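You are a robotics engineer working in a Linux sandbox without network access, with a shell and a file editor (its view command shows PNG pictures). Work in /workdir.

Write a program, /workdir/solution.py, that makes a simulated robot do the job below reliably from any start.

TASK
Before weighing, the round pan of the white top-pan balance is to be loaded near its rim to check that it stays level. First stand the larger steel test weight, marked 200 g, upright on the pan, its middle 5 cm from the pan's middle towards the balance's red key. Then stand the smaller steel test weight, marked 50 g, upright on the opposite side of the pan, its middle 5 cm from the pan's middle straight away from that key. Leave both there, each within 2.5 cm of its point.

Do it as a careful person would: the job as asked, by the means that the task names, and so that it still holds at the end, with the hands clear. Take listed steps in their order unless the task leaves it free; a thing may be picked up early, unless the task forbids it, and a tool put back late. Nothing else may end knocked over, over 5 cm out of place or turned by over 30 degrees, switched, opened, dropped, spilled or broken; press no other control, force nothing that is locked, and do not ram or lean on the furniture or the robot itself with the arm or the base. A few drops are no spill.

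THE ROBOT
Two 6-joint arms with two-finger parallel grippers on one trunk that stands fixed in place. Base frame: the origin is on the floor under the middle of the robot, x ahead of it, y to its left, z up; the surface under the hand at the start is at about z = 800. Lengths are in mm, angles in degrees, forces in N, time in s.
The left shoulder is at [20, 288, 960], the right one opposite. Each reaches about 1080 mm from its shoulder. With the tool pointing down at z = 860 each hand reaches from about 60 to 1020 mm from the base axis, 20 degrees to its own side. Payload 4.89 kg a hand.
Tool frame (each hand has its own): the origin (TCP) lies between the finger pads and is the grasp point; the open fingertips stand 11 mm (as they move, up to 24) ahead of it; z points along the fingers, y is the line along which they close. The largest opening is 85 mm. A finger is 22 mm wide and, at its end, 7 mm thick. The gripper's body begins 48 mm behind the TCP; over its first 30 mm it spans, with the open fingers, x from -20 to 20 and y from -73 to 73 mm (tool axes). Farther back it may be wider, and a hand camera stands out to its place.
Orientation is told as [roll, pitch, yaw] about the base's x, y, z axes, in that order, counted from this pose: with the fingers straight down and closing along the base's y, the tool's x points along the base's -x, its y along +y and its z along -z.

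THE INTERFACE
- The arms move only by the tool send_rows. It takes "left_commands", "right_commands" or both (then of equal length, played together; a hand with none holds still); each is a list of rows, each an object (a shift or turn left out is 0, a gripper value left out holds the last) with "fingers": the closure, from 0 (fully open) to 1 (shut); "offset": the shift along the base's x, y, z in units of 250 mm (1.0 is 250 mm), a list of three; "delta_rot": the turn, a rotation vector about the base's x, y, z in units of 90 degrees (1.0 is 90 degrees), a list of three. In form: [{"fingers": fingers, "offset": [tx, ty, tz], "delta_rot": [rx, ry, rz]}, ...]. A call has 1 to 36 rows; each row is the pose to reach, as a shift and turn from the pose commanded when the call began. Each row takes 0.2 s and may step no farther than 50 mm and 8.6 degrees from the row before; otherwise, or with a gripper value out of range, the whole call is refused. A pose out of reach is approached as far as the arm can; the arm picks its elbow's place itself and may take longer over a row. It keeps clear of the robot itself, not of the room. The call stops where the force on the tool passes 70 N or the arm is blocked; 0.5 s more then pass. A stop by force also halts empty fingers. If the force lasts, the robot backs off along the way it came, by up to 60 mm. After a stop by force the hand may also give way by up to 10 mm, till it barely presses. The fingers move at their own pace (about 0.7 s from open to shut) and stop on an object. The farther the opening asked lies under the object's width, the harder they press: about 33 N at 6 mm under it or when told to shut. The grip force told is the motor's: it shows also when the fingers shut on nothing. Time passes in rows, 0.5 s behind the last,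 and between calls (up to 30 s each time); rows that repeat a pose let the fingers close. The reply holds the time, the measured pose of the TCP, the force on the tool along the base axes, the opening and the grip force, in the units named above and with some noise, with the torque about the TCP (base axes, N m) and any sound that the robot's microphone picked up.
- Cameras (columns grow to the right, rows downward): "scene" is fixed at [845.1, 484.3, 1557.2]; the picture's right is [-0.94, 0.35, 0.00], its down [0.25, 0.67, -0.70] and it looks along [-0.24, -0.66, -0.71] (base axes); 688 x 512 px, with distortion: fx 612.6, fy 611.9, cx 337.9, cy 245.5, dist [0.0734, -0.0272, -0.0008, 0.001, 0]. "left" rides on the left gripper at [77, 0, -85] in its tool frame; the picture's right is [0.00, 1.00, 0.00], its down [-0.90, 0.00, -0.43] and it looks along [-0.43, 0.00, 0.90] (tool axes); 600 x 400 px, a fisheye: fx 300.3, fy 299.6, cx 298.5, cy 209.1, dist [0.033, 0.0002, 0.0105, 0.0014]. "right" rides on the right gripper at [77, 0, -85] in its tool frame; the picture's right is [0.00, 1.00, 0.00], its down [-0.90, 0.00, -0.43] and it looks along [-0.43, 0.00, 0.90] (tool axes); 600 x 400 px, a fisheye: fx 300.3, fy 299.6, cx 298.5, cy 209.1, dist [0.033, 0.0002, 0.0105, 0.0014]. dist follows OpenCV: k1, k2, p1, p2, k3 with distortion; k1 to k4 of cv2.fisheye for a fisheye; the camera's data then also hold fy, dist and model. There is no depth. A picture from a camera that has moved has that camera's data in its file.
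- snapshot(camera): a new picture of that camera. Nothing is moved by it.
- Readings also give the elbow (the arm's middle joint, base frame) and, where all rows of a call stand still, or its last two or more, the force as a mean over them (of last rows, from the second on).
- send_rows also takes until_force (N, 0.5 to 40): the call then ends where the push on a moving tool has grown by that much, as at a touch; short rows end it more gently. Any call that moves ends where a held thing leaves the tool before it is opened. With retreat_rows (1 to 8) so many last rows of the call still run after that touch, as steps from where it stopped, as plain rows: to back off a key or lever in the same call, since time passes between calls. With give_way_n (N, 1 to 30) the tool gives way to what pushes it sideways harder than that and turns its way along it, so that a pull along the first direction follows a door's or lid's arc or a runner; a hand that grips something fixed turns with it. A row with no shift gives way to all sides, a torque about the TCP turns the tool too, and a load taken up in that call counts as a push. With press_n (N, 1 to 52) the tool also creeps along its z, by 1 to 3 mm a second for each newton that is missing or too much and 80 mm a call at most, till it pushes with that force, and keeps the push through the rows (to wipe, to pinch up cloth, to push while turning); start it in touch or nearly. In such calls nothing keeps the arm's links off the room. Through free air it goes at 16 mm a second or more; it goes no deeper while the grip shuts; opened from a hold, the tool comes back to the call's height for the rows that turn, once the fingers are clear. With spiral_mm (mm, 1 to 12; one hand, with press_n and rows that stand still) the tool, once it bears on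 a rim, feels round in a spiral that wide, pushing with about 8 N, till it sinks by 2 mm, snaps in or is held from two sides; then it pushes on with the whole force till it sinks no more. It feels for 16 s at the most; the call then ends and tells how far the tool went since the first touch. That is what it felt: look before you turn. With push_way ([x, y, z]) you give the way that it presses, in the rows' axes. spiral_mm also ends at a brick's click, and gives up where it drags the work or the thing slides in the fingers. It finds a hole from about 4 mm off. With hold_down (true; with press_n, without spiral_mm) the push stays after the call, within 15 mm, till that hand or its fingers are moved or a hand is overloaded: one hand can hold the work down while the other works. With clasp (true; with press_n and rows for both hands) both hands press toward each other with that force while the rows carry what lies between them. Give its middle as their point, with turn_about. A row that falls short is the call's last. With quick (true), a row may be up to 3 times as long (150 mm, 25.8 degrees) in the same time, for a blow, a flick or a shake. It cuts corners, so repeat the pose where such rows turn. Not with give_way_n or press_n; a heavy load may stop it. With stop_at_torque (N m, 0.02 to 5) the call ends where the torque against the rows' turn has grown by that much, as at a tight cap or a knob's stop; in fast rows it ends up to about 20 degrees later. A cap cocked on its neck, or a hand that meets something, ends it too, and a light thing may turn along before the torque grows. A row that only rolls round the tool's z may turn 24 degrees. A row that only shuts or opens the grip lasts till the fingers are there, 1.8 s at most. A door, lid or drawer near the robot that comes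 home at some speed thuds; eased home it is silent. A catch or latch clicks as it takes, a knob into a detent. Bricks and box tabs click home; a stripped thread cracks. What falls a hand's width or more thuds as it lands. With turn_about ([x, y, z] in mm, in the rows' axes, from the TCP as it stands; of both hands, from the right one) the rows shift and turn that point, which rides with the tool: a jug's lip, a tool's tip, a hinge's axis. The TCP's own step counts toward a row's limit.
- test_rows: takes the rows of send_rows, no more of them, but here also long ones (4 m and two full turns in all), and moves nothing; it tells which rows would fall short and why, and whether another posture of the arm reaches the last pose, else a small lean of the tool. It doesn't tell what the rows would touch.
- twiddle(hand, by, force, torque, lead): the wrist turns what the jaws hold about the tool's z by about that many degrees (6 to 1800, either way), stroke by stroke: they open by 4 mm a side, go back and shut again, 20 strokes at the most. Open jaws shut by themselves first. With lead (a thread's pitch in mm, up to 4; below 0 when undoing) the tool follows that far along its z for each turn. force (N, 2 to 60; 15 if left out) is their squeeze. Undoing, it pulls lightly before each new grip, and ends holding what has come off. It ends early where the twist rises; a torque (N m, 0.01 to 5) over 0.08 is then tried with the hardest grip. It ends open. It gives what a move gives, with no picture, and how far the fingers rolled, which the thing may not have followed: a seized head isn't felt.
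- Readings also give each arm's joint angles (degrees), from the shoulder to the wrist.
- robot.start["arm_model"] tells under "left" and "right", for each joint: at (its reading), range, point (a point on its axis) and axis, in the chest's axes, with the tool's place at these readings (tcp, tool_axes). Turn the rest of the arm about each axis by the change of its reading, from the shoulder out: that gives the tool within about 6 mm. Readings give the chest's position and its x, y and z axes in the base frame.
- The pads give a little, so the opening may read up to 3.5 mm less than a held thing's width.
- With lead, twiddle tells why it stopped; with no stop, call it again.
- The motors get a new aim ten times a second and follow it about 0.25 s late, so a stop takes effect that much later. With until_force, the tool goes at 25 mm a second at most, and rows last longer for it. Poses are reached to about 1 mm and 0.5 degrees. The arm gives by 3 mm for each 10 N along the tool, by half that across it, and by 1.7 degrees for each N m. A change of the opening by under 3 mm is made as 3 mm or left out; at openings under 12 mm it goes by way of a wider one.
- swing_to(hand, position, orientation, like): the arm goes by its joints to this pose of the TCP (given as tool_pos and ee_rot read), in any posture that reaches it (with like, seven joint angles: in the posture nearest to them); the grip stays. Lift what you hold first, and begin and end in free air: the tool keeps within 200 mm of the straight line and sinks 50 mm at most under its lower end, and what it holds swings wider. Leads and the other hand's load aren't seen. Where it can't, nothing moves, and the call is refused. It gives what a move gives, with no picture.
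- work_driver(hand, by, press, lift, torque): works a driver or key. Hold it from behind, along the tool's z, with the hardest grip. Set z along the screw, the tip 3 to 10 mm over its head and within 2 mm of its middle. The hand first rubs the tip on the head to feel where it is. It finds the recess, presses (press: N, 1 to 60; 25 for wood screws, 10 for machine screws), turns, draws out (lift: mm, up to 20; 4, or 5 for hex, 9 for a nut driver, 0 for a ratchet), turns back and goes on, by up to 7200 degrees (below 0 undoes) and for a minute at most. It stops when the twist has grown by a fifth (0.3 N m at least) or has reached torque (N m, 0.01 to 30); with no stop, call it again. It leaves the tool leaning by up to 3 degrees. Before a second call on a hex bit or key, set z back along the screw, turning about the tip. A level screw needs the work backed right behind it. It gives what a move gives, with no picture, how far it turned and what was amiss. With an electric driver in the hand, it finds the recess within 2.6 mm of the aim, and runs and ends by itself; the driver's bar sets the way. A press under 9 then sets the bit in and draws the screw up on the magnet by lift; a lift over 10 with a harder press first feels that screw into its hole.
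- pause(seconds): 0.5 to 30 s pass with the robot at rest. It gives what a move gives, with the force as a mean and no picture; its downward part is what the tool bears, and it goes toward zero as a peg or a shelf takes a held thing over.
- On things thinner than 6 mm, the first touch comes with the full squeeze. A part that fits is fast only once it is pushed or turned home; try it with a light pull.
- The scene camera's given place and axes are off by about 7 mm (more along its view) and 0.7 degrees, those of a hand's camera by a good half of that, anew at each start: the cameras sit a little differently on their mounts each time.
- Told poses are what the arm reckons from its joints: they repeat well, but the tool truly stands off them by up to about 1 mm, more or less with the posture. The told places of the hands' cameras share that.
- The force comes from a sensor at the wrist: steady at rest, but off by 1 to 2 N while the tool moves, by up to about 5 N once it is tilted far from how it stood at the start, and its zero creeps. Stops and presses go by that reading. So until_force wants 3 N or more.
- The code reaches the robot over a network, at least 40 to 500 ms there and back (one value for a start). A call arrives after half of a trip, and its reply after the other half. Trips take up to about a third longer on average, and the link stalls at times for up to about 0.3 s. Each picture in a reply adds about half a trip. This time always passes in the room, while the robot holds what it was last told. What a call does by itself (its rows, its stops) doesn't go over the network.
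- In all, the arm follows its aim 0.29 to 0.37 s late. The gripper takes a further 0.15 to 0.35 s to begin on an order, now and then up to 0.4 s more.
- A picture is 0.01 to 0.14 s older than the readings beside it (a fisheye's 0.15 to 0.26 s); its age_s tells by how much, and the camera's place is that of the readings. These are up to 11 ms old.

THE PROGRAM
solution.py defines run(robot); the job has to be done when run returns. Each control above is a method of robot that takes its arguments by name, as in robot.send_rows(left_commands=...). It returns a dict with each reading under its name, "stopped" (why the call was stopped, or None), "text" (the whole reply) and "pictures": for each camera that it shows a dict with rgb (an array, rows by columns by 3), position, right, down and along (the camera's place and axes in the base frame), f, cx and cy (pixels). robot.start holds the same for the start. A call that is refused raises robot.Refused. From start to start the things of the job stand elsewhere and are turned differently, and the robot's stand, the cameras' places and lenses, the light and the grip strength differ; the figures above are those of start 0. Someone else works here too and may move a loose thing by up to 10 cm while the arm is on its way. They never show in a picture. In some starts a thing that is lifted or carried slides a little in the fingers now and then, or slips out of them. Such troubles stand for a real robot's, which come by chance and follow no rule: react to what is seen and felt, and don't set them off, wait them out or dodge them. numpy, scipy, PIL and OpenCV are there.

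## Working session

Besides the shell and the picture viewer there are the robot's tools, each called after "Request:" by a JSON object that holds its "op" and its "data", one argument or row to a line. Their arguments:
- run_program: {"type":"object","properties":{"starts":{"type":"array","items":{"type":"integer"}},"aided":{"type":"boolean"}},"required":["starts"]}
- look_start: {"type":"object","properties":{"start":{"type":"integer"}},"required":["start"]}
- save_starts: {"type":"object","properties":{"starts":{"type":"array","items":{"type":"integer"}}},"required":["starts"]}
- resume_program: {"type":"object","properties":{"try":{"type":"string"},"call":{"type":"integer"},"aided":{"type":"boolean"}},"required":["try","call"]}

Start 0 reads:
time_s: 0.0
left_tool_pos: [544.8, 131.3, 1085.3]
left_ee_rot: [0.0, 0.0, 0.1]
left_contact_force: [0.0, 0.0, 0.0]
left_torque: [0.0, 0.0, 0.0]
left_gripper_width: 85.1
left_finger_force: 0.0
left_joint angles: [17.0, 8.1, 0.0, 89.8, 97.9, 90.0, 17.1]
left_elbow: [115.0, 396.0, 1381.0]
right_tool_pos: [491.7, -268.7, 1142.0]
right_ee_rot: [0.0, 0.0, 0.0]
right_contact_force: [0.0, 0.0, 0.0]
right_torque: [0.0, 0.0, 0.0]
right_gripper_width: 85.1
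right_finger_force: 0.1
right_joint angles: [2.3, -7.4, 0.0, 97.0, 89.6, 90.0, 2.2]
right_elbow: [5.2, -414.8, 1381.0]
chest position: [-0.1, 0.0, 960.2]
chest axes: [[1.0, 0.0, 0.0], [0.0, 1.0, 0.0], [0.0, 0.0, 1.0]]
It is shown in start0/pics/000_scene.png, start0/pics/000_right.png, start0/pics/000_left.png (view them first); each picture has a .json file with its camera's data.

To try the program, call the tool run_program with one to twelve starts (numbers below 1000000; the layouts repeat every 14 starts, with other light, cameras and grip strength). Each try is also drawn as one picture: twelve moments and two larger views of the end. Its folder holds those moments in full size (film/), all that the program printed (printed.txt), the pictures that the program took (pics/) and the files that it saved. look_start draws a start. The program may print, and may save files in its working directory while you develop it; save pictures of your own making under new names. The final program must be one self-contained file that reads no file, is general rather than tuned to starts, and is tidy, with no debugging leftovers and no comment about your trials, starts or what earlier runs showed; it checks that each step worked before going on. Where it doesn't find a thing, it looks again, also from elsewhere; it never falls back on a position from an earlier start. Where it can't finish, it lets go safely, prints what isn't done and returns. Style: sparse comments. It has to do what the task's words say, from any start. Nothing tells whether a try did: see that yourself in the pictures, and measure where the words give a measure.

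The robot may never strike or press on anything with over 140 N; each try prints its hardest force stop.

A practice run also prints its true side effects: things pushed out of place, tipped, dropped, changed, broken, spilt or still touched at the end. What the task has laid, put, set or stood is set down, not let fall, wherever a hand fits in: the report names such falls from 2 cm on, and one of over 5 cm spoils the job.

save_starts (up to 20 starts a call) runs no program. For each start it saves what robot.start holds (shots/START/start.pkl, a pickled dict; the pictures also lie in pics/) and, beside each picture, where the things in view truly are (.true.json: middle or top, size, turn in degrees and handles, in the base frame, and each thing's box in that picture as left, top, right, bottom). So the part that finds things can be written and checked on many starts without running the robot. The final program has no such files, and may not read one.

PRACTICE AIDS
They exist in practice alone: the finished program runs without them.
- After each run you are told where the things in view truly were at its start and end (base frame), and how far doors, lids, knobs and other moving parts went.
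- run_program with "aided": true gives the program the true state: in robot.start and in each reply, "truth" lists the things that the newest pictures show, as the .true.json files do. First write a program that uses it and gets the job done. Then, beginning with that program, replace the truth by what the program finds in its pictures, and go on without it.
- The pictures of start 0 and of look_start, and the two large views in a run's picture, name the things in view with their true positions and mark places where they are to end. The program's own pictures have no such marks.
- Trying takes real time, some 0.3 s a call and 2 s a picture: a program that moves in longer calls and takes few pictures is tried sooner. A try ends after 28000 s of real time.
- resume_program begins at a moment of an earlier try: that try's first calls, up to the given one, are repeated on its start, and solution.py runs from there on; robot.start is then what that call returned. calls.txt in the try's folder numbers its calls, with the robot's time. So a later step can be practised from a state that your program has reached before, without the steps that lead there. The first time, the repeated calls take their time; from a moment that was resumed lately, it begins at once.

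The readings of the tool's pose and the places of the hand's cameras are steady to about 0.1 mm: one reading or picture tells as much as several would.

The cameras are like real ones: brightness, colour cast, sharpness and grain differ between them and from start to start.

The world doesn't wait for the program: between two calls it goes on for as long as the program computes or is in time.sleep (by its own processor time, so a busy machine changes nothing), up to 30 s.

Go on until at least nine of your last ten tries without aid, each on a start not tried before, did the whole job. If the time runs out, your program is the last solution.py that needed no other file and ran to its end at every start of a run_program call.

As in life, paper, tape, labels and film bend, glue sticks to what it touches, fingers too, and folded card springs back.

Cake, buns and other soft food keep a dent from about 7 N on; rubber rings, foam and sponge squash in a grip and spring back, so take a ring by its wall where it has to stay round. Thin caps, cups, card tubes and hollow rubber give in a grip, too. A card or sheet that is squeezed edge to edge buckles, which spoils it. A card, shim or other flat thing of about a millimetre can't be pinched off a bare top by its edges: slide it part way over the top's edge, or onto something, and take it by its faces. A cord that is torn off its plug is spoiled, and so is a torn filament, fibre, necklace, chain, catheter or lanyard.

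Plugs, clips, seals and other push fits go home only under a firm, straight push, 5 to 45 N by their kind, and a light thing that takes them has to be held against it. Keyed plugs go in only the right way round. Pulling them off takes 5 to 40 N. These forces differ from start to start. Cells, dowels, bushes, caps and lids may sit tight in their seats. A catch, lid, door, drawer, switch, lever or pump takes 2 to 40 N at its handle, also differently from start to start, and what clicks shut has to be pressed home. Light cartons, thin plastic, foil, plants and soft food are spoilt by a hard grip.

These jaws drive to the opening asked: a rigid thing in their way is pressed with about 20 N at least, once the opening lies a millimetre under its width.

```bash
cd /workdir; ls -laR . | head -50; cat start0/pics/*.json; nproc; python3 -V; pip list 2>/dev/null
```

```text
.:
total 16
drwxr-xr-x  4 agent agent 4096 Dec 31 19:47 .
drwxr-xr-x 22 root  root  4096 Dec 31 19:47 ..
drwxr-xr-x  2 agent agent 4096 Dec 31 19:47 pics
drwxr-xr-x  3 agent agent 4096 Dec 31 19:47 start0

./pics:
total 8
drwxr-xr-x 2 agent agent 4096 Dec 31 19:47 .
drwxr-xr-x 4 agent agent 4096 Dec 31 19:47 ..

./start0:
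total 12
drwxr-xr-x 3 agent agent 4096 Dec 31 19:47 .
drwxr-xr-x 4 agent agent 4096 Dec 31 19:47 ..
drwxr-xr-x 2 agent agent 4096 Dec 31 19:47 pics

./start0/pics:
total 1352
drwxr-xr-x 2 agent agent   4096 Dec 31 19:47 .
drwxr-xr-x 3 agent agent   4096 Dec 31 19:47 ..
-rw-r--r-- 1 agent agent    265 Jan  1  1970 000_left.json
-rw-r--r-- 1 agent agent 395629 Jan  1  1970 000_left.png
-rw-r--r-- 1 agent agent    265 Jan  1  1970 000_right.json
-rw-r--r-- 1 agent agent 386735 Jan  1  1970 000_right.png
-rw-r--r-- 1 agent agent    273 Jan  1  1970 000_scene.json
-rw-r--r-- 1 agent agent 576199 Jan  1  1970 000_scene.png
{"position": [468.5, 131.7, 1169.1], "right": [-0.0021, 1.0, -0.001], "down": [0.9017, 0.0023, 0.4324], "along": [0.4324, -0.0, -0.9017], "f": 300.3, "cx": 298.5, "cy": 209.1, "fy": 299.6, "dist": [0.033, 0.0002, 0.0105, 0.0014], "model": "fisheye", "age_s": 0.184}{"position": [414.6, -269.0, 1227.4], "right": [-0.0012, 1.0, 0.0], "down": [0.9018, 0.0011, 0.4321], "along": [0.4321, 0.0006, -0.9018], "f": 300.3, "cx": 298.5, "cy": 209.1, "fy": 299.6, "dist": [0.033, 0.0002, 0.0105, 0.0014], "model": "fisheye", "age_s": 0.192}{"position": [845.1, 484.3, 1557.2], "right": [-0.9383, 0.3457, 0.0], "down": [0.2454, 0.6659, -0.7045], "along": [-0.2436, -0.661, -0.7097], "f": 612.6, "cx": 337.9, "cy": 245.5, "fy": 611.9, "dist": [0.0734, -0.0272, -0.0008, 0.001, 0], "model": "radial", "age_s": 0.049}2
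Python 3.13.15
```

View /workdir/start0/pics/000_scene.png

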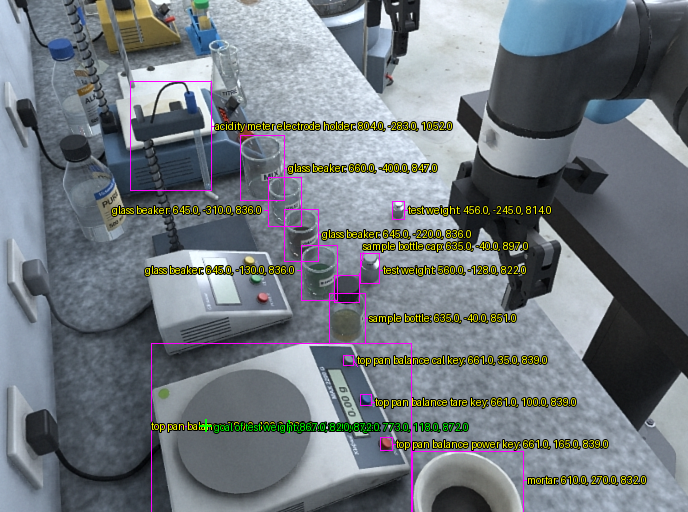

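View /workdir/start0/pics/000_right.png

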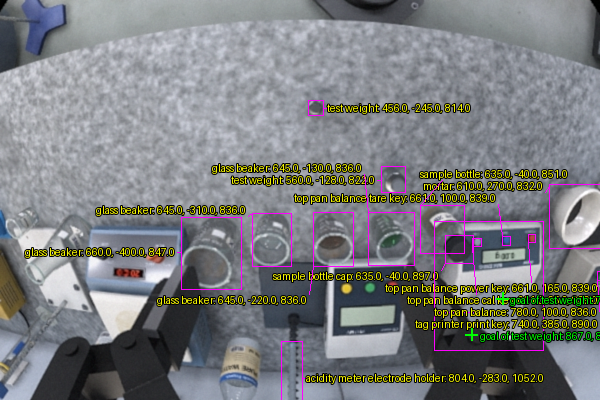

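View /workdir/start0/pics/000_left.png

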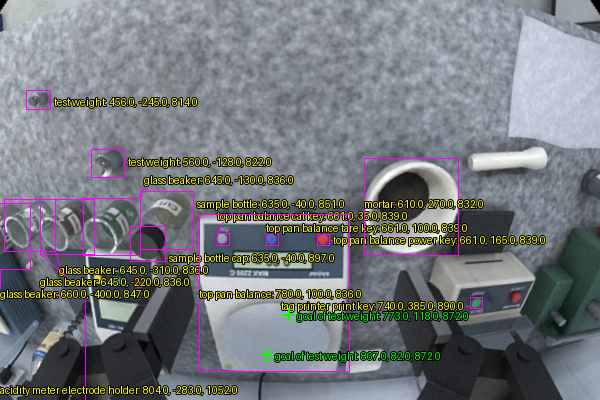

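Request:
{"op": "save_starts", "data": {
  "starts": [0,1,2,3,4,5,6,7,8,9,10,11,12,13,14,15,16,17,18,19]
}}

```text
shots/0: start.pkl, pics/000_scene.true.json, pics/000_right.true.json, pics/000_left.true.json
shots/1: start.pkl, pics/000_scene.true.json, pics/000_right.true.json, pics/000_left.true.json
shots/2: start.pkl, pics/000_scene.true.json, pics/000_right.true.json, pics/000_left.true.json
shots/3: start.pkl, pics/000_scene.true.json, pics/000_right.true.json, pics/000_left.true.json
shots/4: start.pkl, pics/000_scene.true.json, pics/000_right.true.json, pics/000_left.true.json
shots/5: start.pkl, pics/000_scene.true.json, pics/000_right.true.json, pics/000_left.true.json
shots/6: start.pkl, pics/000_scene.true.json, pics/000_right.true.json, pics/000_left.true.json
shots/7: start.pkl, pics/000_scene.true.json, pics/000_right.true.json, pics/000_left.true.json
shots/8: start.pkl, pics/000_scene.true.json, pics/000_right.true.json, pics/000_left.true.json
shots/9: start.pkl, pics/000_scene.true.json, pics/000_right.true.json, pics/000_left.true.json
shots/10: start.pkl, pics/000_scene.true.json, pics/000_right.true.json, pics/000_left.true.json
shots/11: start.pkl, pics/000_scene.true.json, pics/000_right.true.json, pics/000_left.true.json
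shots/12: start.pkl, pics/000_scene.true.json, pics/000_right.true.json, pics/000_left.true.json
shots/13: start.pkl, pics/000_scene.true.json, pics/000_right.true.json, pics/000_left.true.json
shots/14: start.pkl, pics/000_scene.true.json, pics/000_right.true.json, pics/000_left.true.json
shots/15: start.pkl, pics/000_scene.true.json, pics/000_right.true.json, pics/000_left.true.json
shots/16: start.pkl, pics/000_scene.true.json, pics/000_right.true.json, pics/000_left.true.json
shots/17: start.pkl, pics/000_scene.true.json, pics/000_right.true.json, pics/000_left.true.json
shots/18: start.pkl, pics/000_scene.true.json, pics/000_right.true.json, pics/000_left.true.json
shots/19: start.pkl, pics/000_scene.true.json, pics/000_right.true.json, pics/000_left.true.json
```

```bash
cd /workdir; ls shots/0 shots/0/pics; cat shots/0/pics/000_left.true.json; echo; python3 -c "
import pickle
s=pickle.load(open('shots/0/start.pkl','rb'))
for k,v in s.items():
    if k=='pictures':
        for c,p in v.items(): print(c,{a:(b if a!='rgb' else b.shape) for a,b in p.items()})
    else: print(k,repr(v))
"; python3 -c "import cv2,scipy,numpy;print(cv2.__version__,scipy.__version__,numpy.__version__)"; python3 -c "import matplotlib"; python3 -c "import sklearn";  python3 -c "import torch"; which gcc g++
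```

```text
shots/0:
pics
start.pkl

shots/0/pics:
000_left.json
000_left.png
000_left.true.json
000_right.json
000_right.png
000_right.true.json
000_scene.json
000_scene.png
000_scene.true.json
{"time_s": 0.0, "things": [{"name": "test weight", "centre": [560.0, -128.0, 822.0], "size": [31.0, 31.0, 45.0], "yaw": 4.0, "tilt": 0, "foot_top_z": [800.0, 845.0], "box": [91, 149, 124, 177]}, {"name": "top pan balance pan", "top": [820.0, 100.0, 872.0], "size": [110.0, 110.0], "yaw": -90.0}, {"name": "test weight", "centre": [456.0, -245.0, 814.0], "size": [19.0, 19.0, 28.0], "yaw": -8.0, "tilt": 0, "foot_top_z": [800.0, 828.0], "box": [26, 90, 50, 109]}, {"name": "sample bottle cap", "centre": [635.0, -40.0, 897.0], "size": [36.0, 36.0, 18.0], "yaw": -90.0, "tilt": 0, "foot_top_z": [888.0, 906.0], "box": [130, 226, 165, 261]}, {"name": "top pan balance tare key", "centre": [661.0, 100.0, 839.0], "handles": [[660.0, 100.0, 841.0]], "moves": "slides", "axis": [0.47, 0.0, -0.88], "now": -0.0, "shut_open": [0.0, 3.0], "box": [266, 234, 278, 245]}, {"name": "top pan balance power key", "centre": [661.0, 165.0, 839.0], "handles": [[660.0, 165.0, 841.0]], "moves": "slides", "axis": [0.47, 0.0, -0.88], "now": -0.0, "shut_open": [0.0, 3.0], "box": [317, 234, 329, 245]}, {"name": "top pan balance cal key", "centre": [661.0, 35.0, 839.0], "handles": [[660.0, 35.0, 841.0]], "moves": "slides", "axis": [0.47, 0.0, -0.88], "now": -0.0, "shut_open": [0.0, 3.0], "box": [217, 233, 229, 245]}, {"name": "mortar", "centre": [610.0, 270.0, 832.0], "size": [120.0, 114.0, 63.0], "yaw": -90.0, "tilt": 0, "foot_top_z": [800.0, 863.0], "box": [364, 158, 458, 255]}, {"name": "sample bottle", "centre": [635.0, -40.0, 851.0], "size": [52.0, 52.0, 103.0], "yaw": -90.0, "tilt": 0, "foot_top_z": [800.0, 903.0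], "box": [140, 191, 193, 249]}, {"name": "acidity meter electrode holder", "centre": [804.0, -283.0, 1052.0], "handles": [[794.0, -308.0, 1059.0]], "moves": "slides", "axis": [0.0, 0.0, -1.0], "now": 0.1, "shut_open": [0.0, 110.0], "box": [-60, 294, 85, 482]}, {"name": "glass beaker", "centre": [645.0, -310.0, 836.0], "size": [52.0, 52.0, 72.0], "yaw": -90.0, "tilt": 0, "foot_top_z": [800.0, 872.0], "box": [4, 199, 55, 251]}, {"name": "glass beaker", "centre": [645.0, -220.0, 836.0], "size": [52.0, 52.0, 72.0], "yaw": -90.0, "tilt": 0, "foot_top_z": [800.0, 872.0], "box": [40, 199, 94, 254]}, {"name": "top pan balance", "centre": [780.0, 100.0, 836.0], "size": [200.0, 280.0, 72.0], "yaw": -90.0, "tilt": 0, "foot_top_z": [800.0, 872.0], "box": [199, 214, 349, 371]}, {"name": "glass beaker", "centre": [660.0, -400.0, 847.0], "size": [70.0, 70.0, 95.0], "yaw": -90.0, "tilt": 0, "foot_top_z": [800.0, 895.0], "box": [-34, 203, 30, 269]}, {"name": "glass beaker", "centre": [645.0, -130.0, 836.0], "size": [52.0, 52.0, 72.0], "yaw": -90.0, "tilt": 0, "foot_top_z": [800.0, 872.0], "box": [83, 198, 140, 255]}, {"name": "tag printer print key", "centre": [740.0, 385.0, 890.0], "handles": [[740.0, 385.0, 893.0]], "moves": "slides", "axis": [0.0, 0.0, -1.0], "now": -0.0, "shut_open": [0.0, 3.0], "box": [470, 297, 482, 308]}]}
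stopped None
text 'time_s: 0.0\nleft_tool_pos: [544.8, 131.3, 1085.3]\nleft_ee_rot: [0.0, 0.0, 0.1]\nleft_contact_force: [0.0, 0.0, 0.0]\nleft_torque: [0.0, 0.0, 0.0]\nleft_gripper_width: 85.1\nleft_finger_force: 0.0\nleft_joint angles: [17.0, 8.1, 0.0, 89.8, 97.9, 90.0, 17.1]\nleft_elbow: [115.0, 396.0, 1381.0]\nright_tool_pos: [491.7, -268.7, 1142.0]\nright_ee_rot: [0.0, 0.0, 0.0]\nright_contact_force: [0.0, 0.0, 0.0]\nright_torque: [0.0, 0.0, 0.0]\nright_gripper_width: 85.1\nright_finger_force: 0.1\nright_joint angles: [2.3, -7.4, 0.0, 97.0, 89.6, 90.0, 2.2]\nright_elbow: [5.2, -414.8, 1381.0]\nchest position: [-0.1, 0.0, 960.2]\nchest axes: [[1.0, 0.0, 0.0], [0.0, 1.0, 0.0], [0.0, 0.0, 1.0]]'
time_s 0.0
left_tool_pos [544.8, 131.3, 1085.3]
left_ee_rot [0.0, 0.0, 0.1]
left_contact_force [0.0, 0.0, 0.0]
left_torque [0.0, 0.0, 0.0]
left_gripper_width 85.1
left_finger_force 0.0
left_joint angles [17.0, 8.1, 0.0, 89.8, 97.9, 90.0, 17.1]
left_elbow [115.0, 396.0, 1381.0]
right_tool_pos [491.7, -268.7, 1142.0]
right_ee_rot [0.0, 0.0, 0.0]
right_contact_force [0.0, 0.0, 0.0]
right_torque [0.0, 0.0, 0.0]
right_gripper_width 85.1
right_finger_force 0.1
right_joint angles [2.3, -7.4, 0.0, 97.0, 89.6, 90.0, 2.2]
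right_elbow [5.2, -414.8, 1381.0]
chest position [-0.1, 0.0, 960.2]
chest axes [[1.0, 0.0, 0.0], [0.0, 1.0, 0.0], [0.0, 0.0, 1.0]]
scene {'position': array([ 845.1,  484.3, 1557.2]), 'right': array([-0.9383,  0.3457,  0.    ]), 'down': array([ 0.2454,  0.6659, -0.7045]), 'along': array([-0.2436, -0.661 , -0.7097]), 'f': 612.6, 'cx': 337.9, 'cy': 245.5, 'fy': 611.9, 'dist': array([ 0.0734, -0.0272, -0.0008,  0.001 ,  0.    ]), 'model': 'radial', 'age_s': 0.049, 'rgb': (512, 688, 3)}
right {'position': array([ 414.6, -269. , 1227.4]), 'right': array([-0.0012,  1.    ,  0.    ]), 'down': array([0.9018, 0.0011, 0.4321]), 'along': array([ 4.321e-01,  6.000e-04, -9.018e-01]), 'f': 300.3, 'cx': 298.5, 'cy': 209.1, 'fy': 299.6, 'dist': array([0.033 , 0.0002, 0.0105, 0.0014]), 'model': 'fisheye', 'age_s': 0.192, 'rgb': (400, 600, 3)}
left {'position': array([ 468.5,  131.7, 1169.1]), 'right': array([-0.0021,  1.    , -0.001 ]), 'down': array([0.9017, 0.0023, 0.4324]), 'along': array([ 0.4324, -0.    , -0.9017]), 'f': 300.3, 'cx': 298.5, 'cy': 209.1, 'fy': 299.6, 'dist': array([0.033 , 0.0002, 0.0105, 0.0014]), 'model': 'fisheye', 'age_s': 0.184, 'rgb': (400, 600, 3)}
arm_model {'left': {'at': [17.04, 8.06, 0.0, 89.78, 97.88, 89.98, 17.09], 'range': [[-170.0, 170.0], [-95.0, 112.0], [0.0, 0.0], [2.0, 164.0], [-66.0, 273.0], [-170.0, 170.0], [-175.0, 175.0]], 'point': [[60.0, 420.0, 0.0], [19.6, 288.1, 0.0], [19.6, 288.1, 0.0], [114.9, 395.8, 420.8], [486.2, 282.0, 367.3], [449.0, 160.6, 367.3], [544.7, 131.3, 267.4]], 'axis': [[0.0, 0.0, -1.0], [0.293, 0.9561, 0.0], [0.0, 0.0, 0.0], [0.293, 0.9561, 0.0], [-0.293, -0.9561, 0.0], [0.9561, -0.293, 0.0007], [-0.0005, 0.0006, 1.0]], 'slides': [False, False, False, False, False, False, False], 'tcp': [544.7, 131.2, 125.3], 'tool_axes':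 [[-1.0, -0.0009, -0.0005], [-0.0009, 1.0, -0.0006], [0.0005, -0.0006, -1.0]]}, 'right': {'at': [2.26, -7.38, 0.0, 97.01, 89.62, 90.0, 2.24], 'range': [[-170.0, 170.0], [-95.0, 112.0], [0.0, 0.0], [2.0, 164.0], [-66.0, 273.0], [-170.0, 170.0], [-175.0, 175.0]], 'point': [[60.0, -420.0, 0.0], [54.6, -282.1, 0.0], [54.6, -282.1, 0.0], [5.2, -415.2, 421.5], [396.8, -399.7, 424.0], [391.8, -272.8, 424.0], [491.7, -268.8, 324.0]], 'axis': [[0.0, 0.0, 1.0], [-0.0395, 0.9992, 0.0], [0.0, 0.0, 0.0], [-0.0395, 0.9992, 0.0], [0.0395, -0.9992, 0.0], [-0.9992, -0.0395, 0.0001], [-0.0001, -0.0001, -1.0]], 'slides': [False, False, False, False, False, False, False], 'tcp': [491.7, -268.8, 182.0], 'tool_axes': [[-1.0, -0.0003, 0.0001], [-0.0003, 1.0, -0.0001], [-0.0001, -0.0001, -1.0]]}}
4.12.0 1.16.1 2.3.5Traceback (most recent call last):
  File "<string>", line 1, in <module>
    import matplotlib
ModuleNotFoundError: No module named 'matplotlib'
Traceback (most recent call last):
  File "<string>", line 1, in <module>
    import sklearn
ModuleNotFoundError: No module named 'sklearn'
Traceback (most recent call last):
  File "<string>", line 1, in <module>
    import torch
ModuleNotFoundError: No module named 'torch'
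which: no gcc in (/usr/local/sbin:/usr/local/bin:/usr/sbin:/usr/bin:/sbin:/bin)
which: no g++ in (/usr/local/sbin:/usr/local/bin:/usr/sbin:/usr/bin:/sbin:/bin)
```

```bash
cd /workdir; cat > ov.py <<'E'
import json,glob,pickle,sys
for s in range(20):
    d={}
    for c in ['scene','left','right']:
        t=json.load(open(f'shots/{s}/pics/000_{c}.true.json'))
        print(s,c,type(t),len(t)) if s==0 else None
    st=pickle.load(open(f'shots/{s}/start.pkl','rb'))
    print(s,st['left_tool_pos'],st['left_ee_rot'],st['right_tool_pos'],st['right_ee_rot'],st['pictures']['scene']['position'],st['pictures']['scene']['along'], [ (p['rgb'].shape,p['f'],p['model']) for p in st['pictures'].values()])
E
python3 ov.py
```

```text
0 scene <class 'dict'> 2
0 left <class 'dict'> 2
0 right <class 'dict'> 2
0 [544.8, 131.3, 1085.3] [0.0, 0.0, 0.1] [491.7, -268.7, 1142.0] [0.0, 0.0, 0.0] [ 845.1  484.3 1557.2] [-0.2436 -0.661  -0.7097] [((512, 688, 3), 612.6, 'radial'), ((400, 600, 3), 300.3, 'fisheye'), ((400, 600, 3), 300.3, 'fisheye')]
1 [494.8, 263.5, 1122.5] [0.0, 0.0, 0.0] [579.9, -187.8, 1089.3] [0.0, 0.0, -0.1] [ 797.5  680.8 1464.5] [-0.2882 -0.7789 -0.5569] [((512, 688, 3), 617.9, 'radial'), ((400, 600, 3), 300.3, 'fisheye'), ((400, 600, 3), 300.3, 'fisheye')]
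2 [530.2, 179.7, 1146.6] [0.0, 0.1, -0.1] [516.2, -218.7, 1075.5] [0.0, 0.0, 0.0] [ 730.9 -672.1 1428.8] [-0.218   0.8072 -0.5486] [((512, 688, 3), 602.2, 'radial'), ((400, 600, 3), 300.3, 'fisheye'), ((400, 600, 3), 300.3, 'fisheye')]
3 [633.4, 256.0, 1105.5] [0.0, 0.0, 0.0] [563.7, -266.3, 1075.3] [0.0, 0.0, 0.0] [ 907.2 -592.9 1470.6] [-0.3715  0.703  -0.6064] [((512, 688, 3), 584.1, 'radial'), ((400, 600, 3), 300.3, 'fisheye'), ((400, 600, 3), 300.3, 'fisheye')]
4 [640.2, 314.2, 1110.3] [0.0, 0.0, 0.0] [507.9, -236.4, 1130.8] [0.1, -0.1, -0.1] [ 909.   351.6 1649.2] [-0.3794 -0.4648 -0.8   ] [((512, 688, 3), 676.1, 'radial'), ((400, 600, 3), 300.3, 'fisheye'), ((400, 600, 3), 300.3, 'fisheye')]
5 [624.8, 232.6, 1113.5] [0.0, 0.0, 0.0] [611.5, -293.3, 1093.2] [0.0, 0.0, 0.0] [  866.4 -1103.   2130.8] [-0.1849  0.6758 -0.7136] [((512, 688, 3), 701.6, 'radial'), ((400, 600, 3), 300.3, 'fisheye'), ((400, 600, 3), 300.3, 'fisheye')]
6 [543.8, 136.5, 1070.7] [0.0, 0.0, 0.0] [531.7, -289.3, 1107.3] [0.0, 0.0, 0.0] [ 918.8 -560.  1563. ] [-0.2962  0.6174 -0.7288] [((512, 688, 3), 701.6, 'radial'), ((400, 600, 3), 300.3, 'fisheye'), ((400, 600, 3), 300.3, 'fisheye')]
7 [547.9, 117.8, 1071.9] [0.0, 0.0, 0.0] [551.9, -336.4, 1069.0] [0.0, 0.0, -0.1] [1015.8 -398.6 1648.6] [-0.4598  0.4103 -0.7876] [((512, 688, 3), 668.4, 'radial'), ((400, 600, 3), 300.3, 'fisheye'), ((400, 600, 3), 300.3, 'fisheye')]
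8 [538.0, 155.8, 1105.5] [0.0, 0.0, -0.1] [539.0, -277.9, 1129.5] [0.0, 0.0, 0.0] [ 869.8 -677.5 1401.2] [-0.3515  0.7796 -0.5184] [((512, 688, 3), 656.5, 'radial'), ((400, 600, 3), 300.3, 'fisheye'), ((400, 600, 3), 300.3, 'fisheye')]
9 [579.3, 346.2, 1126.7] [0.0, 0.0, -0.1] [534.2, -170.2, 1083.3] [0.0, 0.0, 0.0] [1096.2  -48.5 1669. ] [-0.5154  0.1275 -0.8474] [((512, 688, 3), 501.3, 'radial'), ((400, 600, 3), 300.3, 'fisheye'), ((400, 600, 3), 300.3, 'fisheye')]
10 [552.7, 93.8, 1124.9] [0.0, 0.0, 0.0] [600.7, -314.9, 1087.1] [0.0, 0.0, 0.0] [ 901.4 -731.8 1524.7] [-0.331   0.7174 -0.613 ] [((512, 688, 3), 543.2, 'radial'), ((400, 600, 3), 300.3, 'fisheye'), ((400, 600, 3), 300.3, 'fisheye')]
11 [612.4, 232.3, 1115.9] [0.0, 0.0, -0.1] [506.5, -241.6, 1142.4] [0.0, 0.0, -0.2] [ 874.  -653.8 1428.9] [-0.3241  0.7737 -0.5444] [((512, 688, 3), 596.5, 'radial'), ((400, 600, 3), 300.3, 'fisheye'), ((400, 600, 3), 300.3, 'fisheye')]
12 [509.0, 234.9, 1121.3] [0.0, 0.0, 0.0] [602.6, -185.6, 1080.9] [0.0, 0.0, 0.0] [ 898.1  321.5 1693.5] [-0.4098 -0.3683 -0.8345] [((512, 688, 3), 570.1, 'radial'), ((400, 600, 3), 300.3, 'fisheye'), ((400, 600, 3), 300.3, 'fisheye')]
13 [566.3, 223.3, 1080.0] [0.0, 0.0, 0.1] [526.5, -277.4, 1112.9] [0.0, 0.0, -0.1] [ 851.2 -458.7 1670.6] [-0.2764  0.5602 -0.7809] [((512, 688, 3), 640.0, 'radial'), ((400, 600, 3), 300.3, 'fisheye'), ((400, 600, 3), 300.3, 'fisheye')]
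14 [530.6, 180.6, 1130.1] [0.0, 0.0, 0.0] [518.1, -213.9, 1102.7] [0.0, -0.1, 0.0] [ 771.4 -693.5 1451.1] [-0.2855  0.7683 -0.5729] [((512, 688, 3), 564.7, 'radial'), ((400, 600, 3), 300.3, 'fisheye'), ((400, 600, 3), 300.3, 'fisheye')]
15 [489.9, 273.1, 1140.7] [0.1, 0.0, 0.0] [515.0, -220.6, 1148.6] [0.0, 0.0, 0.0] [ 850.5  464.4 1632.7] [-0.3177 -0.5789 -0.751 ] [((512, 688, 3), 701.6, 'radial'), ((400, 600, 3), 300.3, 'fisheye'), ((400, 600, 3), 300.3, 'fisheye')]
16 [539.5, 250.3, 1131.9] [0.0, 0.0, 0.0] [642.2, -234.1, 1079.0] [-0.1, 0.0, -0.4] [1006.5 -109.9 1649.3] [-0.5141  0.1312 -0.8476] [((512, 688, 3), 540.3, 'radial'), ((400, 600, 3), 300.3, 'fisheye'), ((400, 600, 3), 300.3, 'fisheye')]
17 [537.5, 159.9, 1149.9] [0.0, -0.1, 0.0] [505.4, -241.9, 1097.0] [0.0, 0.0, 0.0] [ 769.8  661.  1384.2] [-0.1737 -0.8561 -0.4867] [((512, 688, 3), 654.5, 'radial'), ((400, 600, 3), 300.3, 'fisheye'), ((400, 600, 3), 300.3, 'fisheye')]
18 [658.0, 311.1, 1064.5] [0.0, 0.0, 0.0] [513.5, -225.0, 1158.7] [0.0, 0.0, 0.0] [ 999.3 -296.8 1574.3] [-0.514   0.3702 -0.7738] [((512, 688, 3), 628.4, 'radial'), ((400, 600, 3), 300.3, 'fisheye'), ((400, 600, 3), 300.3, 'fisheye')]
19 [572.4, 155.6, 1074.5] [0.0, 0.0, 0.0] [522.5, -201.2, 1072.9] [0.2, 0.0, 0.0] [ 878.3 -637.8 1474.2] [-0.3285  0.7421 -0.5843] [((512, 688, 3), 596.5, 'radial'), ((400, 600, 3), 300.3, 'fisheye'), ((400, 600, 3), 300.3, 'fisheye')]
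```

```bash
cd /workdir; cat > ov.py <<'E'
import json,glob,pickle,sys,cv2,numpy as np
def truth(s):
    d={}
    for c in ['scene','left','right']:
        t=json.load(open(f'shots/{s}/pics/000_{c}.true.json'))
        for x in t['things']:
            p=x.get('centre',x.get('top'))
            k=(x['name'],tuple(p))
            d.setdefault(k,dict(x,cams=[]))['cams'].append(c[0])
    return d
if __name__=='__main__':
  for s in range(20):
    d=truth(s)
    print('---',s)
    for k,x in sorted(d.items()):
        if 'weight' in k[0] or 'balance' in k[0] and 'cal' not in k[0] and 'tare' not in k[0]: print('  ',k,x.get('size'),x.get('yaw'),x.get('foot_top_z'),''.join(x['cams']))
    print('   others:',sorted(set(k[0] for k in d if 'weight' not in k[0] and 'top pan' not in k[0])))
  for g in range(5):
    rows=[]
    for s in range(g*4,g*4+4):
        st=pickle.load(open(f'shots/{s}/start.pkl','rb'))
        ims=[cv2.resize(st['pictures']['scene']['rgb'],(538,400),interpolation=cv2.INTER_AREA),st['pictures']['right']['rgb'],st['pictures']['left']['rgb']]
        r=np.hstack(ims)[:,:,::-1].copy(); cv2.putText(r,str(s),(5,25),0,1,(0,255,255),2)
        rows.append(r)
    cv2.imwrite(f'pics/ov{g}.jpg',np.vstack(rows),[1,92])
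E
python3 ov.py
```

```text
--- 0
   ('test weight', (456.0, -245.0, 814.0)) [19.0, 19.0, 28.0] -8.0 [800.0, 828.0] slr
   ('test weight', (560.0, -128.0, 822.0)) [31.0, 31.0, 45.0] 4.0 [800.0, 845.0] slr
   ('top pan balance', (780.0, 100.0, 836.0)) [200.0, 280.0, 72.0] -90.0 [800.0, 872.0] slr
   ('top pan balance pan', (820.0, 100.0, 872.0)) [110.0, 110.0] -90.0 None slr
   ('top pan balance power key', (661.0, 165.0, 839.0)) None None None slr
   others: ['acidity meter electrode holder', 'glass beaker', 'mortar', 'sample bottle', 'sample bottle cap', 'tag printer print key']
--- 1
   ('test weight', (372.0, 41.0, 814.0)) [19.0, 19.0, 28.0] -37.0 [800.0, 828.0] slr
   ('test weight', (419.0, -99.0, 822.0)) [31.0, 31.0, 45.0] 172.0 [800.0, 845.0] slr
   ('top pan balance pan', (820.0, 50.0, 872.0)) [110.0, 110.0] -90.0 None slr
   others: ['acidity meter cal key', 'acidity meter electrode holder', 'acidity meter power key', 'acidity meter read key', 'glass beaker', 'mortar', 'pestle', 'sample bottle', 'sample bottle cap', 'tag printer print key']
--- 2
   ('test weight', (487.0, -138.0, 822.0)) [31.0, 31.0, 45.0] -110.0 [800.0, 845.0] slr
   ('test weight', (581.0, 29.0, 814.0)) [19.0, 19.0, 28.0] 160.0 [800.0, 828.0] slr
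   ('top pan balance pan', (820.0, 50.0, 872.0)) [110.0, 110.0] -90.0 None slr
   ('top pan balance power key', (661.0, 115.0, 839.0)) None None None slr
   others: ['acidity meter cal key', 'acidity meter electrode holder', 'acidity meter power key', 'acidity meter read key', 'glass beaker', 'mortar', 'sample bottle', 'sample bottle cap']
--- 3
   ('test weight', (478.0, -162.0, 822.0)) [31.0, 31.0, 45.0] 13.0 [800.0, 845.0] slr
   ('test weight', (490.0, -104.0, 814.0)) [19.0, 19.0, 28.0] -93.0 [800.0, 828.0] slr
   ('top pan balance pan', (870.0, 0.0, 872.0)) [110.0, 110.0] -90.0 None slr
   others: ['acidity meter electrode holder', 'acidity meter read key', 'glass beaker', 'mortar', 'pellet press pump lever', 'pestle', 'sample bottle', 'sample bottle cap', 'tag printer lid', 'tag printer power key', 'tag printer print key']
--- 4
   ('test weight', (453.0, -58.0, 814.0)) [19.0, 19.0, 28.0] -3.0 [800.0, 828.0] slr
   ('test weight', (563.0, 6.0, 822.0)) [31.0, 31.0, 45.0] -168.0 [800.0, 845.0] slr
   ('top pan balance pan', (820.0, 50.0, 872.0)) [110.0, 110.0] -90.0 None slr
   ('top pan balance power key', (661.0, 115.0, 839.0)) None None None slr
   others: ['acidity meter electrode holder', 'glass beaker', 'mortar', 'pellet press pump lever', 'pestle', 'sample bottle', 'sample bottle cap', 'tag printer', 'tag printer lid', 'tag printer power key', 'tag printer print key']
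--- 5
   ('test weight', (452.0, -105.0, 822.0)) [31.0, 31.0, 45.0] -60.0 [800.0, 845.0] slr
   ('test weight', (582.0, -91.0, 814.0)) [19.0, 19.0, 28.0] 4.0 [800.0, 828.0] slr
   ('top pan balance pan', (870.0, 50.0, 872.0)) [110.0, 110.0] -90.0 None slr
   ('top pan balance power key', (711.0, 115.0, 839.0)) None None None slr
   others: ['acidity meter cal key', 'acidity meter electrode holder', 'acidity meter read key', 'glass beaker', 'mortar', 'sample bottle', 'sample bottle cap', 'tag printer power key', 'tag printer print key']
--- 6
   ('test weight', (514.0, -54.0, 822.0)) [31.0, 31.0, 45.0] -130.0 [800.0, 845.0] slr
   ('test weight', (644.0, -239.0, 814.0)) [19.0, 19.0, 28.0] 91.0 [800.0, 828.0] slr
   ('top pan balance pan', (870.0, 0.0, 872.0)) [110.0, 110.0] -90.0 None slr
   ('top pan balance power key', (711.0, 65.0, 839.0)) None None None slr
   others: ['acidity meter cal key', 'acidity meter electrode holder', 'glass beaker', 'mortar', 'pestle', 'sample bottle', 'sample bottle cap', 'tag printer print key']
--- 7
   ('test weight', (454.0, -143.0, 822.0)) [31.0, 31.0, 45.0] -114.0 [800.0, 845.0] slr
   ('test weight', (627.0, -278.0, 814.0)) [19.0, 19.0, 28.0] 105.0 [800.0, 828.0] slr
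   ('top pan balance pan', (870.0, 0.0, 872.0)) [110.0, 110.0] -90.0 None slr
   ('top pan balance power key', (711.0, 65.0, 839.0)) None None None slr
   others: ['acidity meter cal key', 'acidity meter electrode holder', 'acidity meter read key', 'glass beaker', 'mortar', 'sample bottle', 'sample bottle cap']
--- 8
   ('test weight', (485.0, 6.0, 822.0)) [31.0, 31.0, 45.0] 119.0 [800.0, 845.0] slr
   ('test weight', (515.0, -172.0, 814.0)) [19.0, 19.0, 28.0] 148.0 [800.0, 828.0] slr
   ('top pan balance pan', (820.0, 0.0, 872.0)) [110.0, 110.0] -90.0 None slr
   ('top pan balance power key', (661.0, 65.0, 839.0)) None None None slr
   others: ['acidity meter cal key', 'acidity meter electrode holder', 'acidity meter read key', 'glass beaker', 'mortar', 'pestle', 'sample bottle', 'sample bottle cap', 'tag printer print key']
--- 9
   ('test weight', (516.0, -36.0, 822.0)) [31.0, 31.0, 45.0] 94.0 [800.0, 845.0] slr
   ('test weight', (669.0, 123.0, 814.0)) [19.0, 19.0, 28.0] 126.0 [800.0, 828.0] slr
   ('top pan balance pan', (920.0, 100.0, 872.0)) [110.0, 110.0] -90.0 None slr
   ('top pan balance power key', (761.0, 165.0, 839.0)) None None None slr
   others: ['acidity meter electrode holder', 'glass beaker', 'mortar', 'pellet press pump lever', 'pestle', 'sample bottle', 'sample bottle cap', 'tag printer power key', 'tag printer print key']
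--- 10
   ('test weight', (463.0, -311.0, 814.0)) [19.0, 19.0, 28.0] -94.0 [800.0, 828.0] slr
   ('test weight', (559.0, -173.0, 822.0)) [31.0, 31.0, 45.0] -5.0 [800.0, 845.0] slr
   ('top pan balance pan', (920.0, 50.0, 872.0)) [110.0, 110.0] -90.0 None slr
   ('top pan balance power key', (761.0, 115.0, 839.0)) None None None slr
   others: ['acidity meter cal key', 'acidity meter electrode holder', 'acidity meter read key', 'glass beaker', 'hotplate stirrer heat dial', 'mortar', 'sample bottle', 'sample bottle cap']
--- 11
   ('test weight', (444.0, -88.0, 822.0)) [31.0, 31.0, 45.0] -58.0 [800.0, 845.0] slr
   ('test weight', (550.0, -171.0, 814.0)) [19.0, 19.0, 28.0] 83.0 [800.0, 828.0] slr
   ('top pan balance pan', (870.0, 50.0, 872.0)) [110.0, 110.0] -90.0 None slr
   ('top pan balance power key', (711.0, 115.0, 839.0)) None None None slr
   others: ['acidity meter electrode holder', 'glass beaker', 'mortar', 'pestle', 'sample bottle', 'sample bottle cap', 'tag printer lid', 'tag printer power key', 'tag printer print key']
--- 12
   ('test weight', (354.0, -35.0, 814.0)) [19.0, 19.0, 28.0] -65.0 [800.0, 828.0] slr
   ('test weight', (458.0, -92.0, 822.0)) [31.0, 31.0, 45.0] -101.0 [800.0, 845.0] slr
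   ('top pan balance pan', (820.0, 100.0, 872.0)) [110.0, 110.0] -90.0 None slr
   ('top pan balance power key', (661.0, 165.0, 839.0)) None None None slr
   others: ['acidity meter', 'acidity meter cal key', 'acidity meter electrode holder', 'acidity meter power key', 'acidity meter read key', 'glass beaker', 'mortar', 'sample bottle', 'sample bottle cap']
--- 13
   ('test weight', (412.0, 25.0, 822.0)) [31.0, 31.0, 45.0] 100.0 [800.0, 845.0] slr
   ('test weight', (473.0, -183.0, 814.0)) [19.0, 19.0, 28.0] -2.0 [800.0, 828.0] slr
   ('top pan balance pan', (870.0, 50.0, 872.0)) [110.0, 110.0] -90.0 None slr
   ('top pan balance power key', (711.0, 115.0, 839.0)) None None None slr
   others: ['acidity meter electrode holder', 'glass beaker', 'mortar', 'pestle', 'sample bottle', 'sample bottle cap', 'tag printer power key', 'tag printer print key']
--- 14
   ('test weight', (456.0, -245.0, 814.0)) [19.0, 19.0, 28.0] -8.0 [800.0, 828.0] slr
   ('test weight', (560.0, -128.0, 822.0)) [31.0, 31.0, 45.0] 4.0 [800.0, 845.0] slr
   ('top pan balance pan', (820.0, 100.0, 872.0)) [110.0, 110.0] -90.0 None slr
   ('top pan balance power key', (661.0, 165.0, 839.0)) None None None slr
   others: ['acidity meter cal key', 'acidity meter electrode holder', 'acidity meter read key', 'glass beaker', 'mortar', 'sample bottle', 'sample bottle cap']
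--- 15
   ('test weight', (372.0, 41.0, 814.0)) [19.0, 19.0, 28.0] -37.0 [800.0, 828.0] slr
   ('test weight', (419.0, -99.0, 822.0)) [31.0, 31.0, 45.0] 172.0 [800.0, 845.0] slr
   ('top pan balance pan', (820.0, 50.0, 872.0)) [110.0, 110.0] -90.0 None slr
   ('top pan balance power key', (661.0, 115.0, 839.0)) None None None slr
   others: ['acidity meter cal key', 'acidity meter electrode holder', 'acidity meter read key', 'glass beaker', 'mortar', 'pestle', 'sample bottle', 'sample bottle cap', 'tag printer power key', 'tag printer print key']
--- 16
   ('test weight', (487.0, -138.0, 822.0)) [31.0, 31.0, 45.0] -110.0 [800.0, 845.0] slr
   ('test weight', (581.0, 29.0, 814.0)) [19.0, 19.0, 28.0] 160.0 [800.0, 828.0] slr
   ('top pan balance pan', (820.0, 50.0, 872.0)) [110.0, 110.0] -90.0 None slr
   others: ['acidity meter', 'acidity meter cal key', 'acidity meter electrode holder', 'acidity meter power key', 'acidity meter read key', 'glass beaker', 'mortar', 'sample bottle', 'sample bottle cap', 'tag printer print key']
--- 17
   ('test weight', (478.0, -162.0, 822.0)) [31.0, 31.0, 45.0] 13.0 [800.0, 845.0] slr
   ('test weight', (490.0, -104.0, 814.0)) [19.0, 19.0, 28.0] -93.0 [800.0, 828.0] slr
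   ('top pan balance pan', (870.0, 0.0, 872.0)) [110.0, 110.0] -90.0 None slr
   ('top pan balance power key', (711.0, 65.0, 839.0)) None None None slr
   others: ['acidity meter electrode holder', 'acidity meter power key', 'acidity meter read key', 'glass beaker', 'mortar', 'pestle', 'sample bottle', 'sample bottle cap', 'tag printer print key']
--- 18
   ('test weight', (453.0, -58.0, 814.0)) [19.0, 19.0, 28.0] -3.0 [800.0, 828.0] slr
   ('test weight', (563.0, 6.0, 822.0)) [31.0, 31.0, 45.0] -168.0 [800.0, 845.0] slr
   ('top pan balance pan', (820.0, 50.0, 872.0)) [110.0, 110.0] -90.0 None slr
   ('top pan balance power key', (661.0, 115.0, 839.0)) None None None slr
   others: ['acidity meter electrode holder', 'glass beaker', 'mortar', 'pellet press pump lever', 'pestle', 'sample bottle cap', 'tag printer', 'tag printer lid', 'tag printer power key', 'tag printer print key']
--- 19
   ('test weight', (452.0, -105.0, 822.0)) [31.0, 31.0, 45.0] -59.0 [800.0, 845.0] slr
   ('test weight', (582.0, -91.0, 814.0)) [19.0, 19.0, 28.0] 4.0 [800.0, 828.0] slr
   ('top pan balance pan', (870.0, 50.0, 872.0)) [110.0, 110.0] -90.0 None slr
   ('top pan balance power key', (711.0, 115.0, 839.0)) None None None slr
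   others: ['acidity meter cal key', 'acidity meter read key', 'glass beaker', 'mortar', 'pestle', 'sample bottle', 'sample bottle cap', 'tag printer print key']
```

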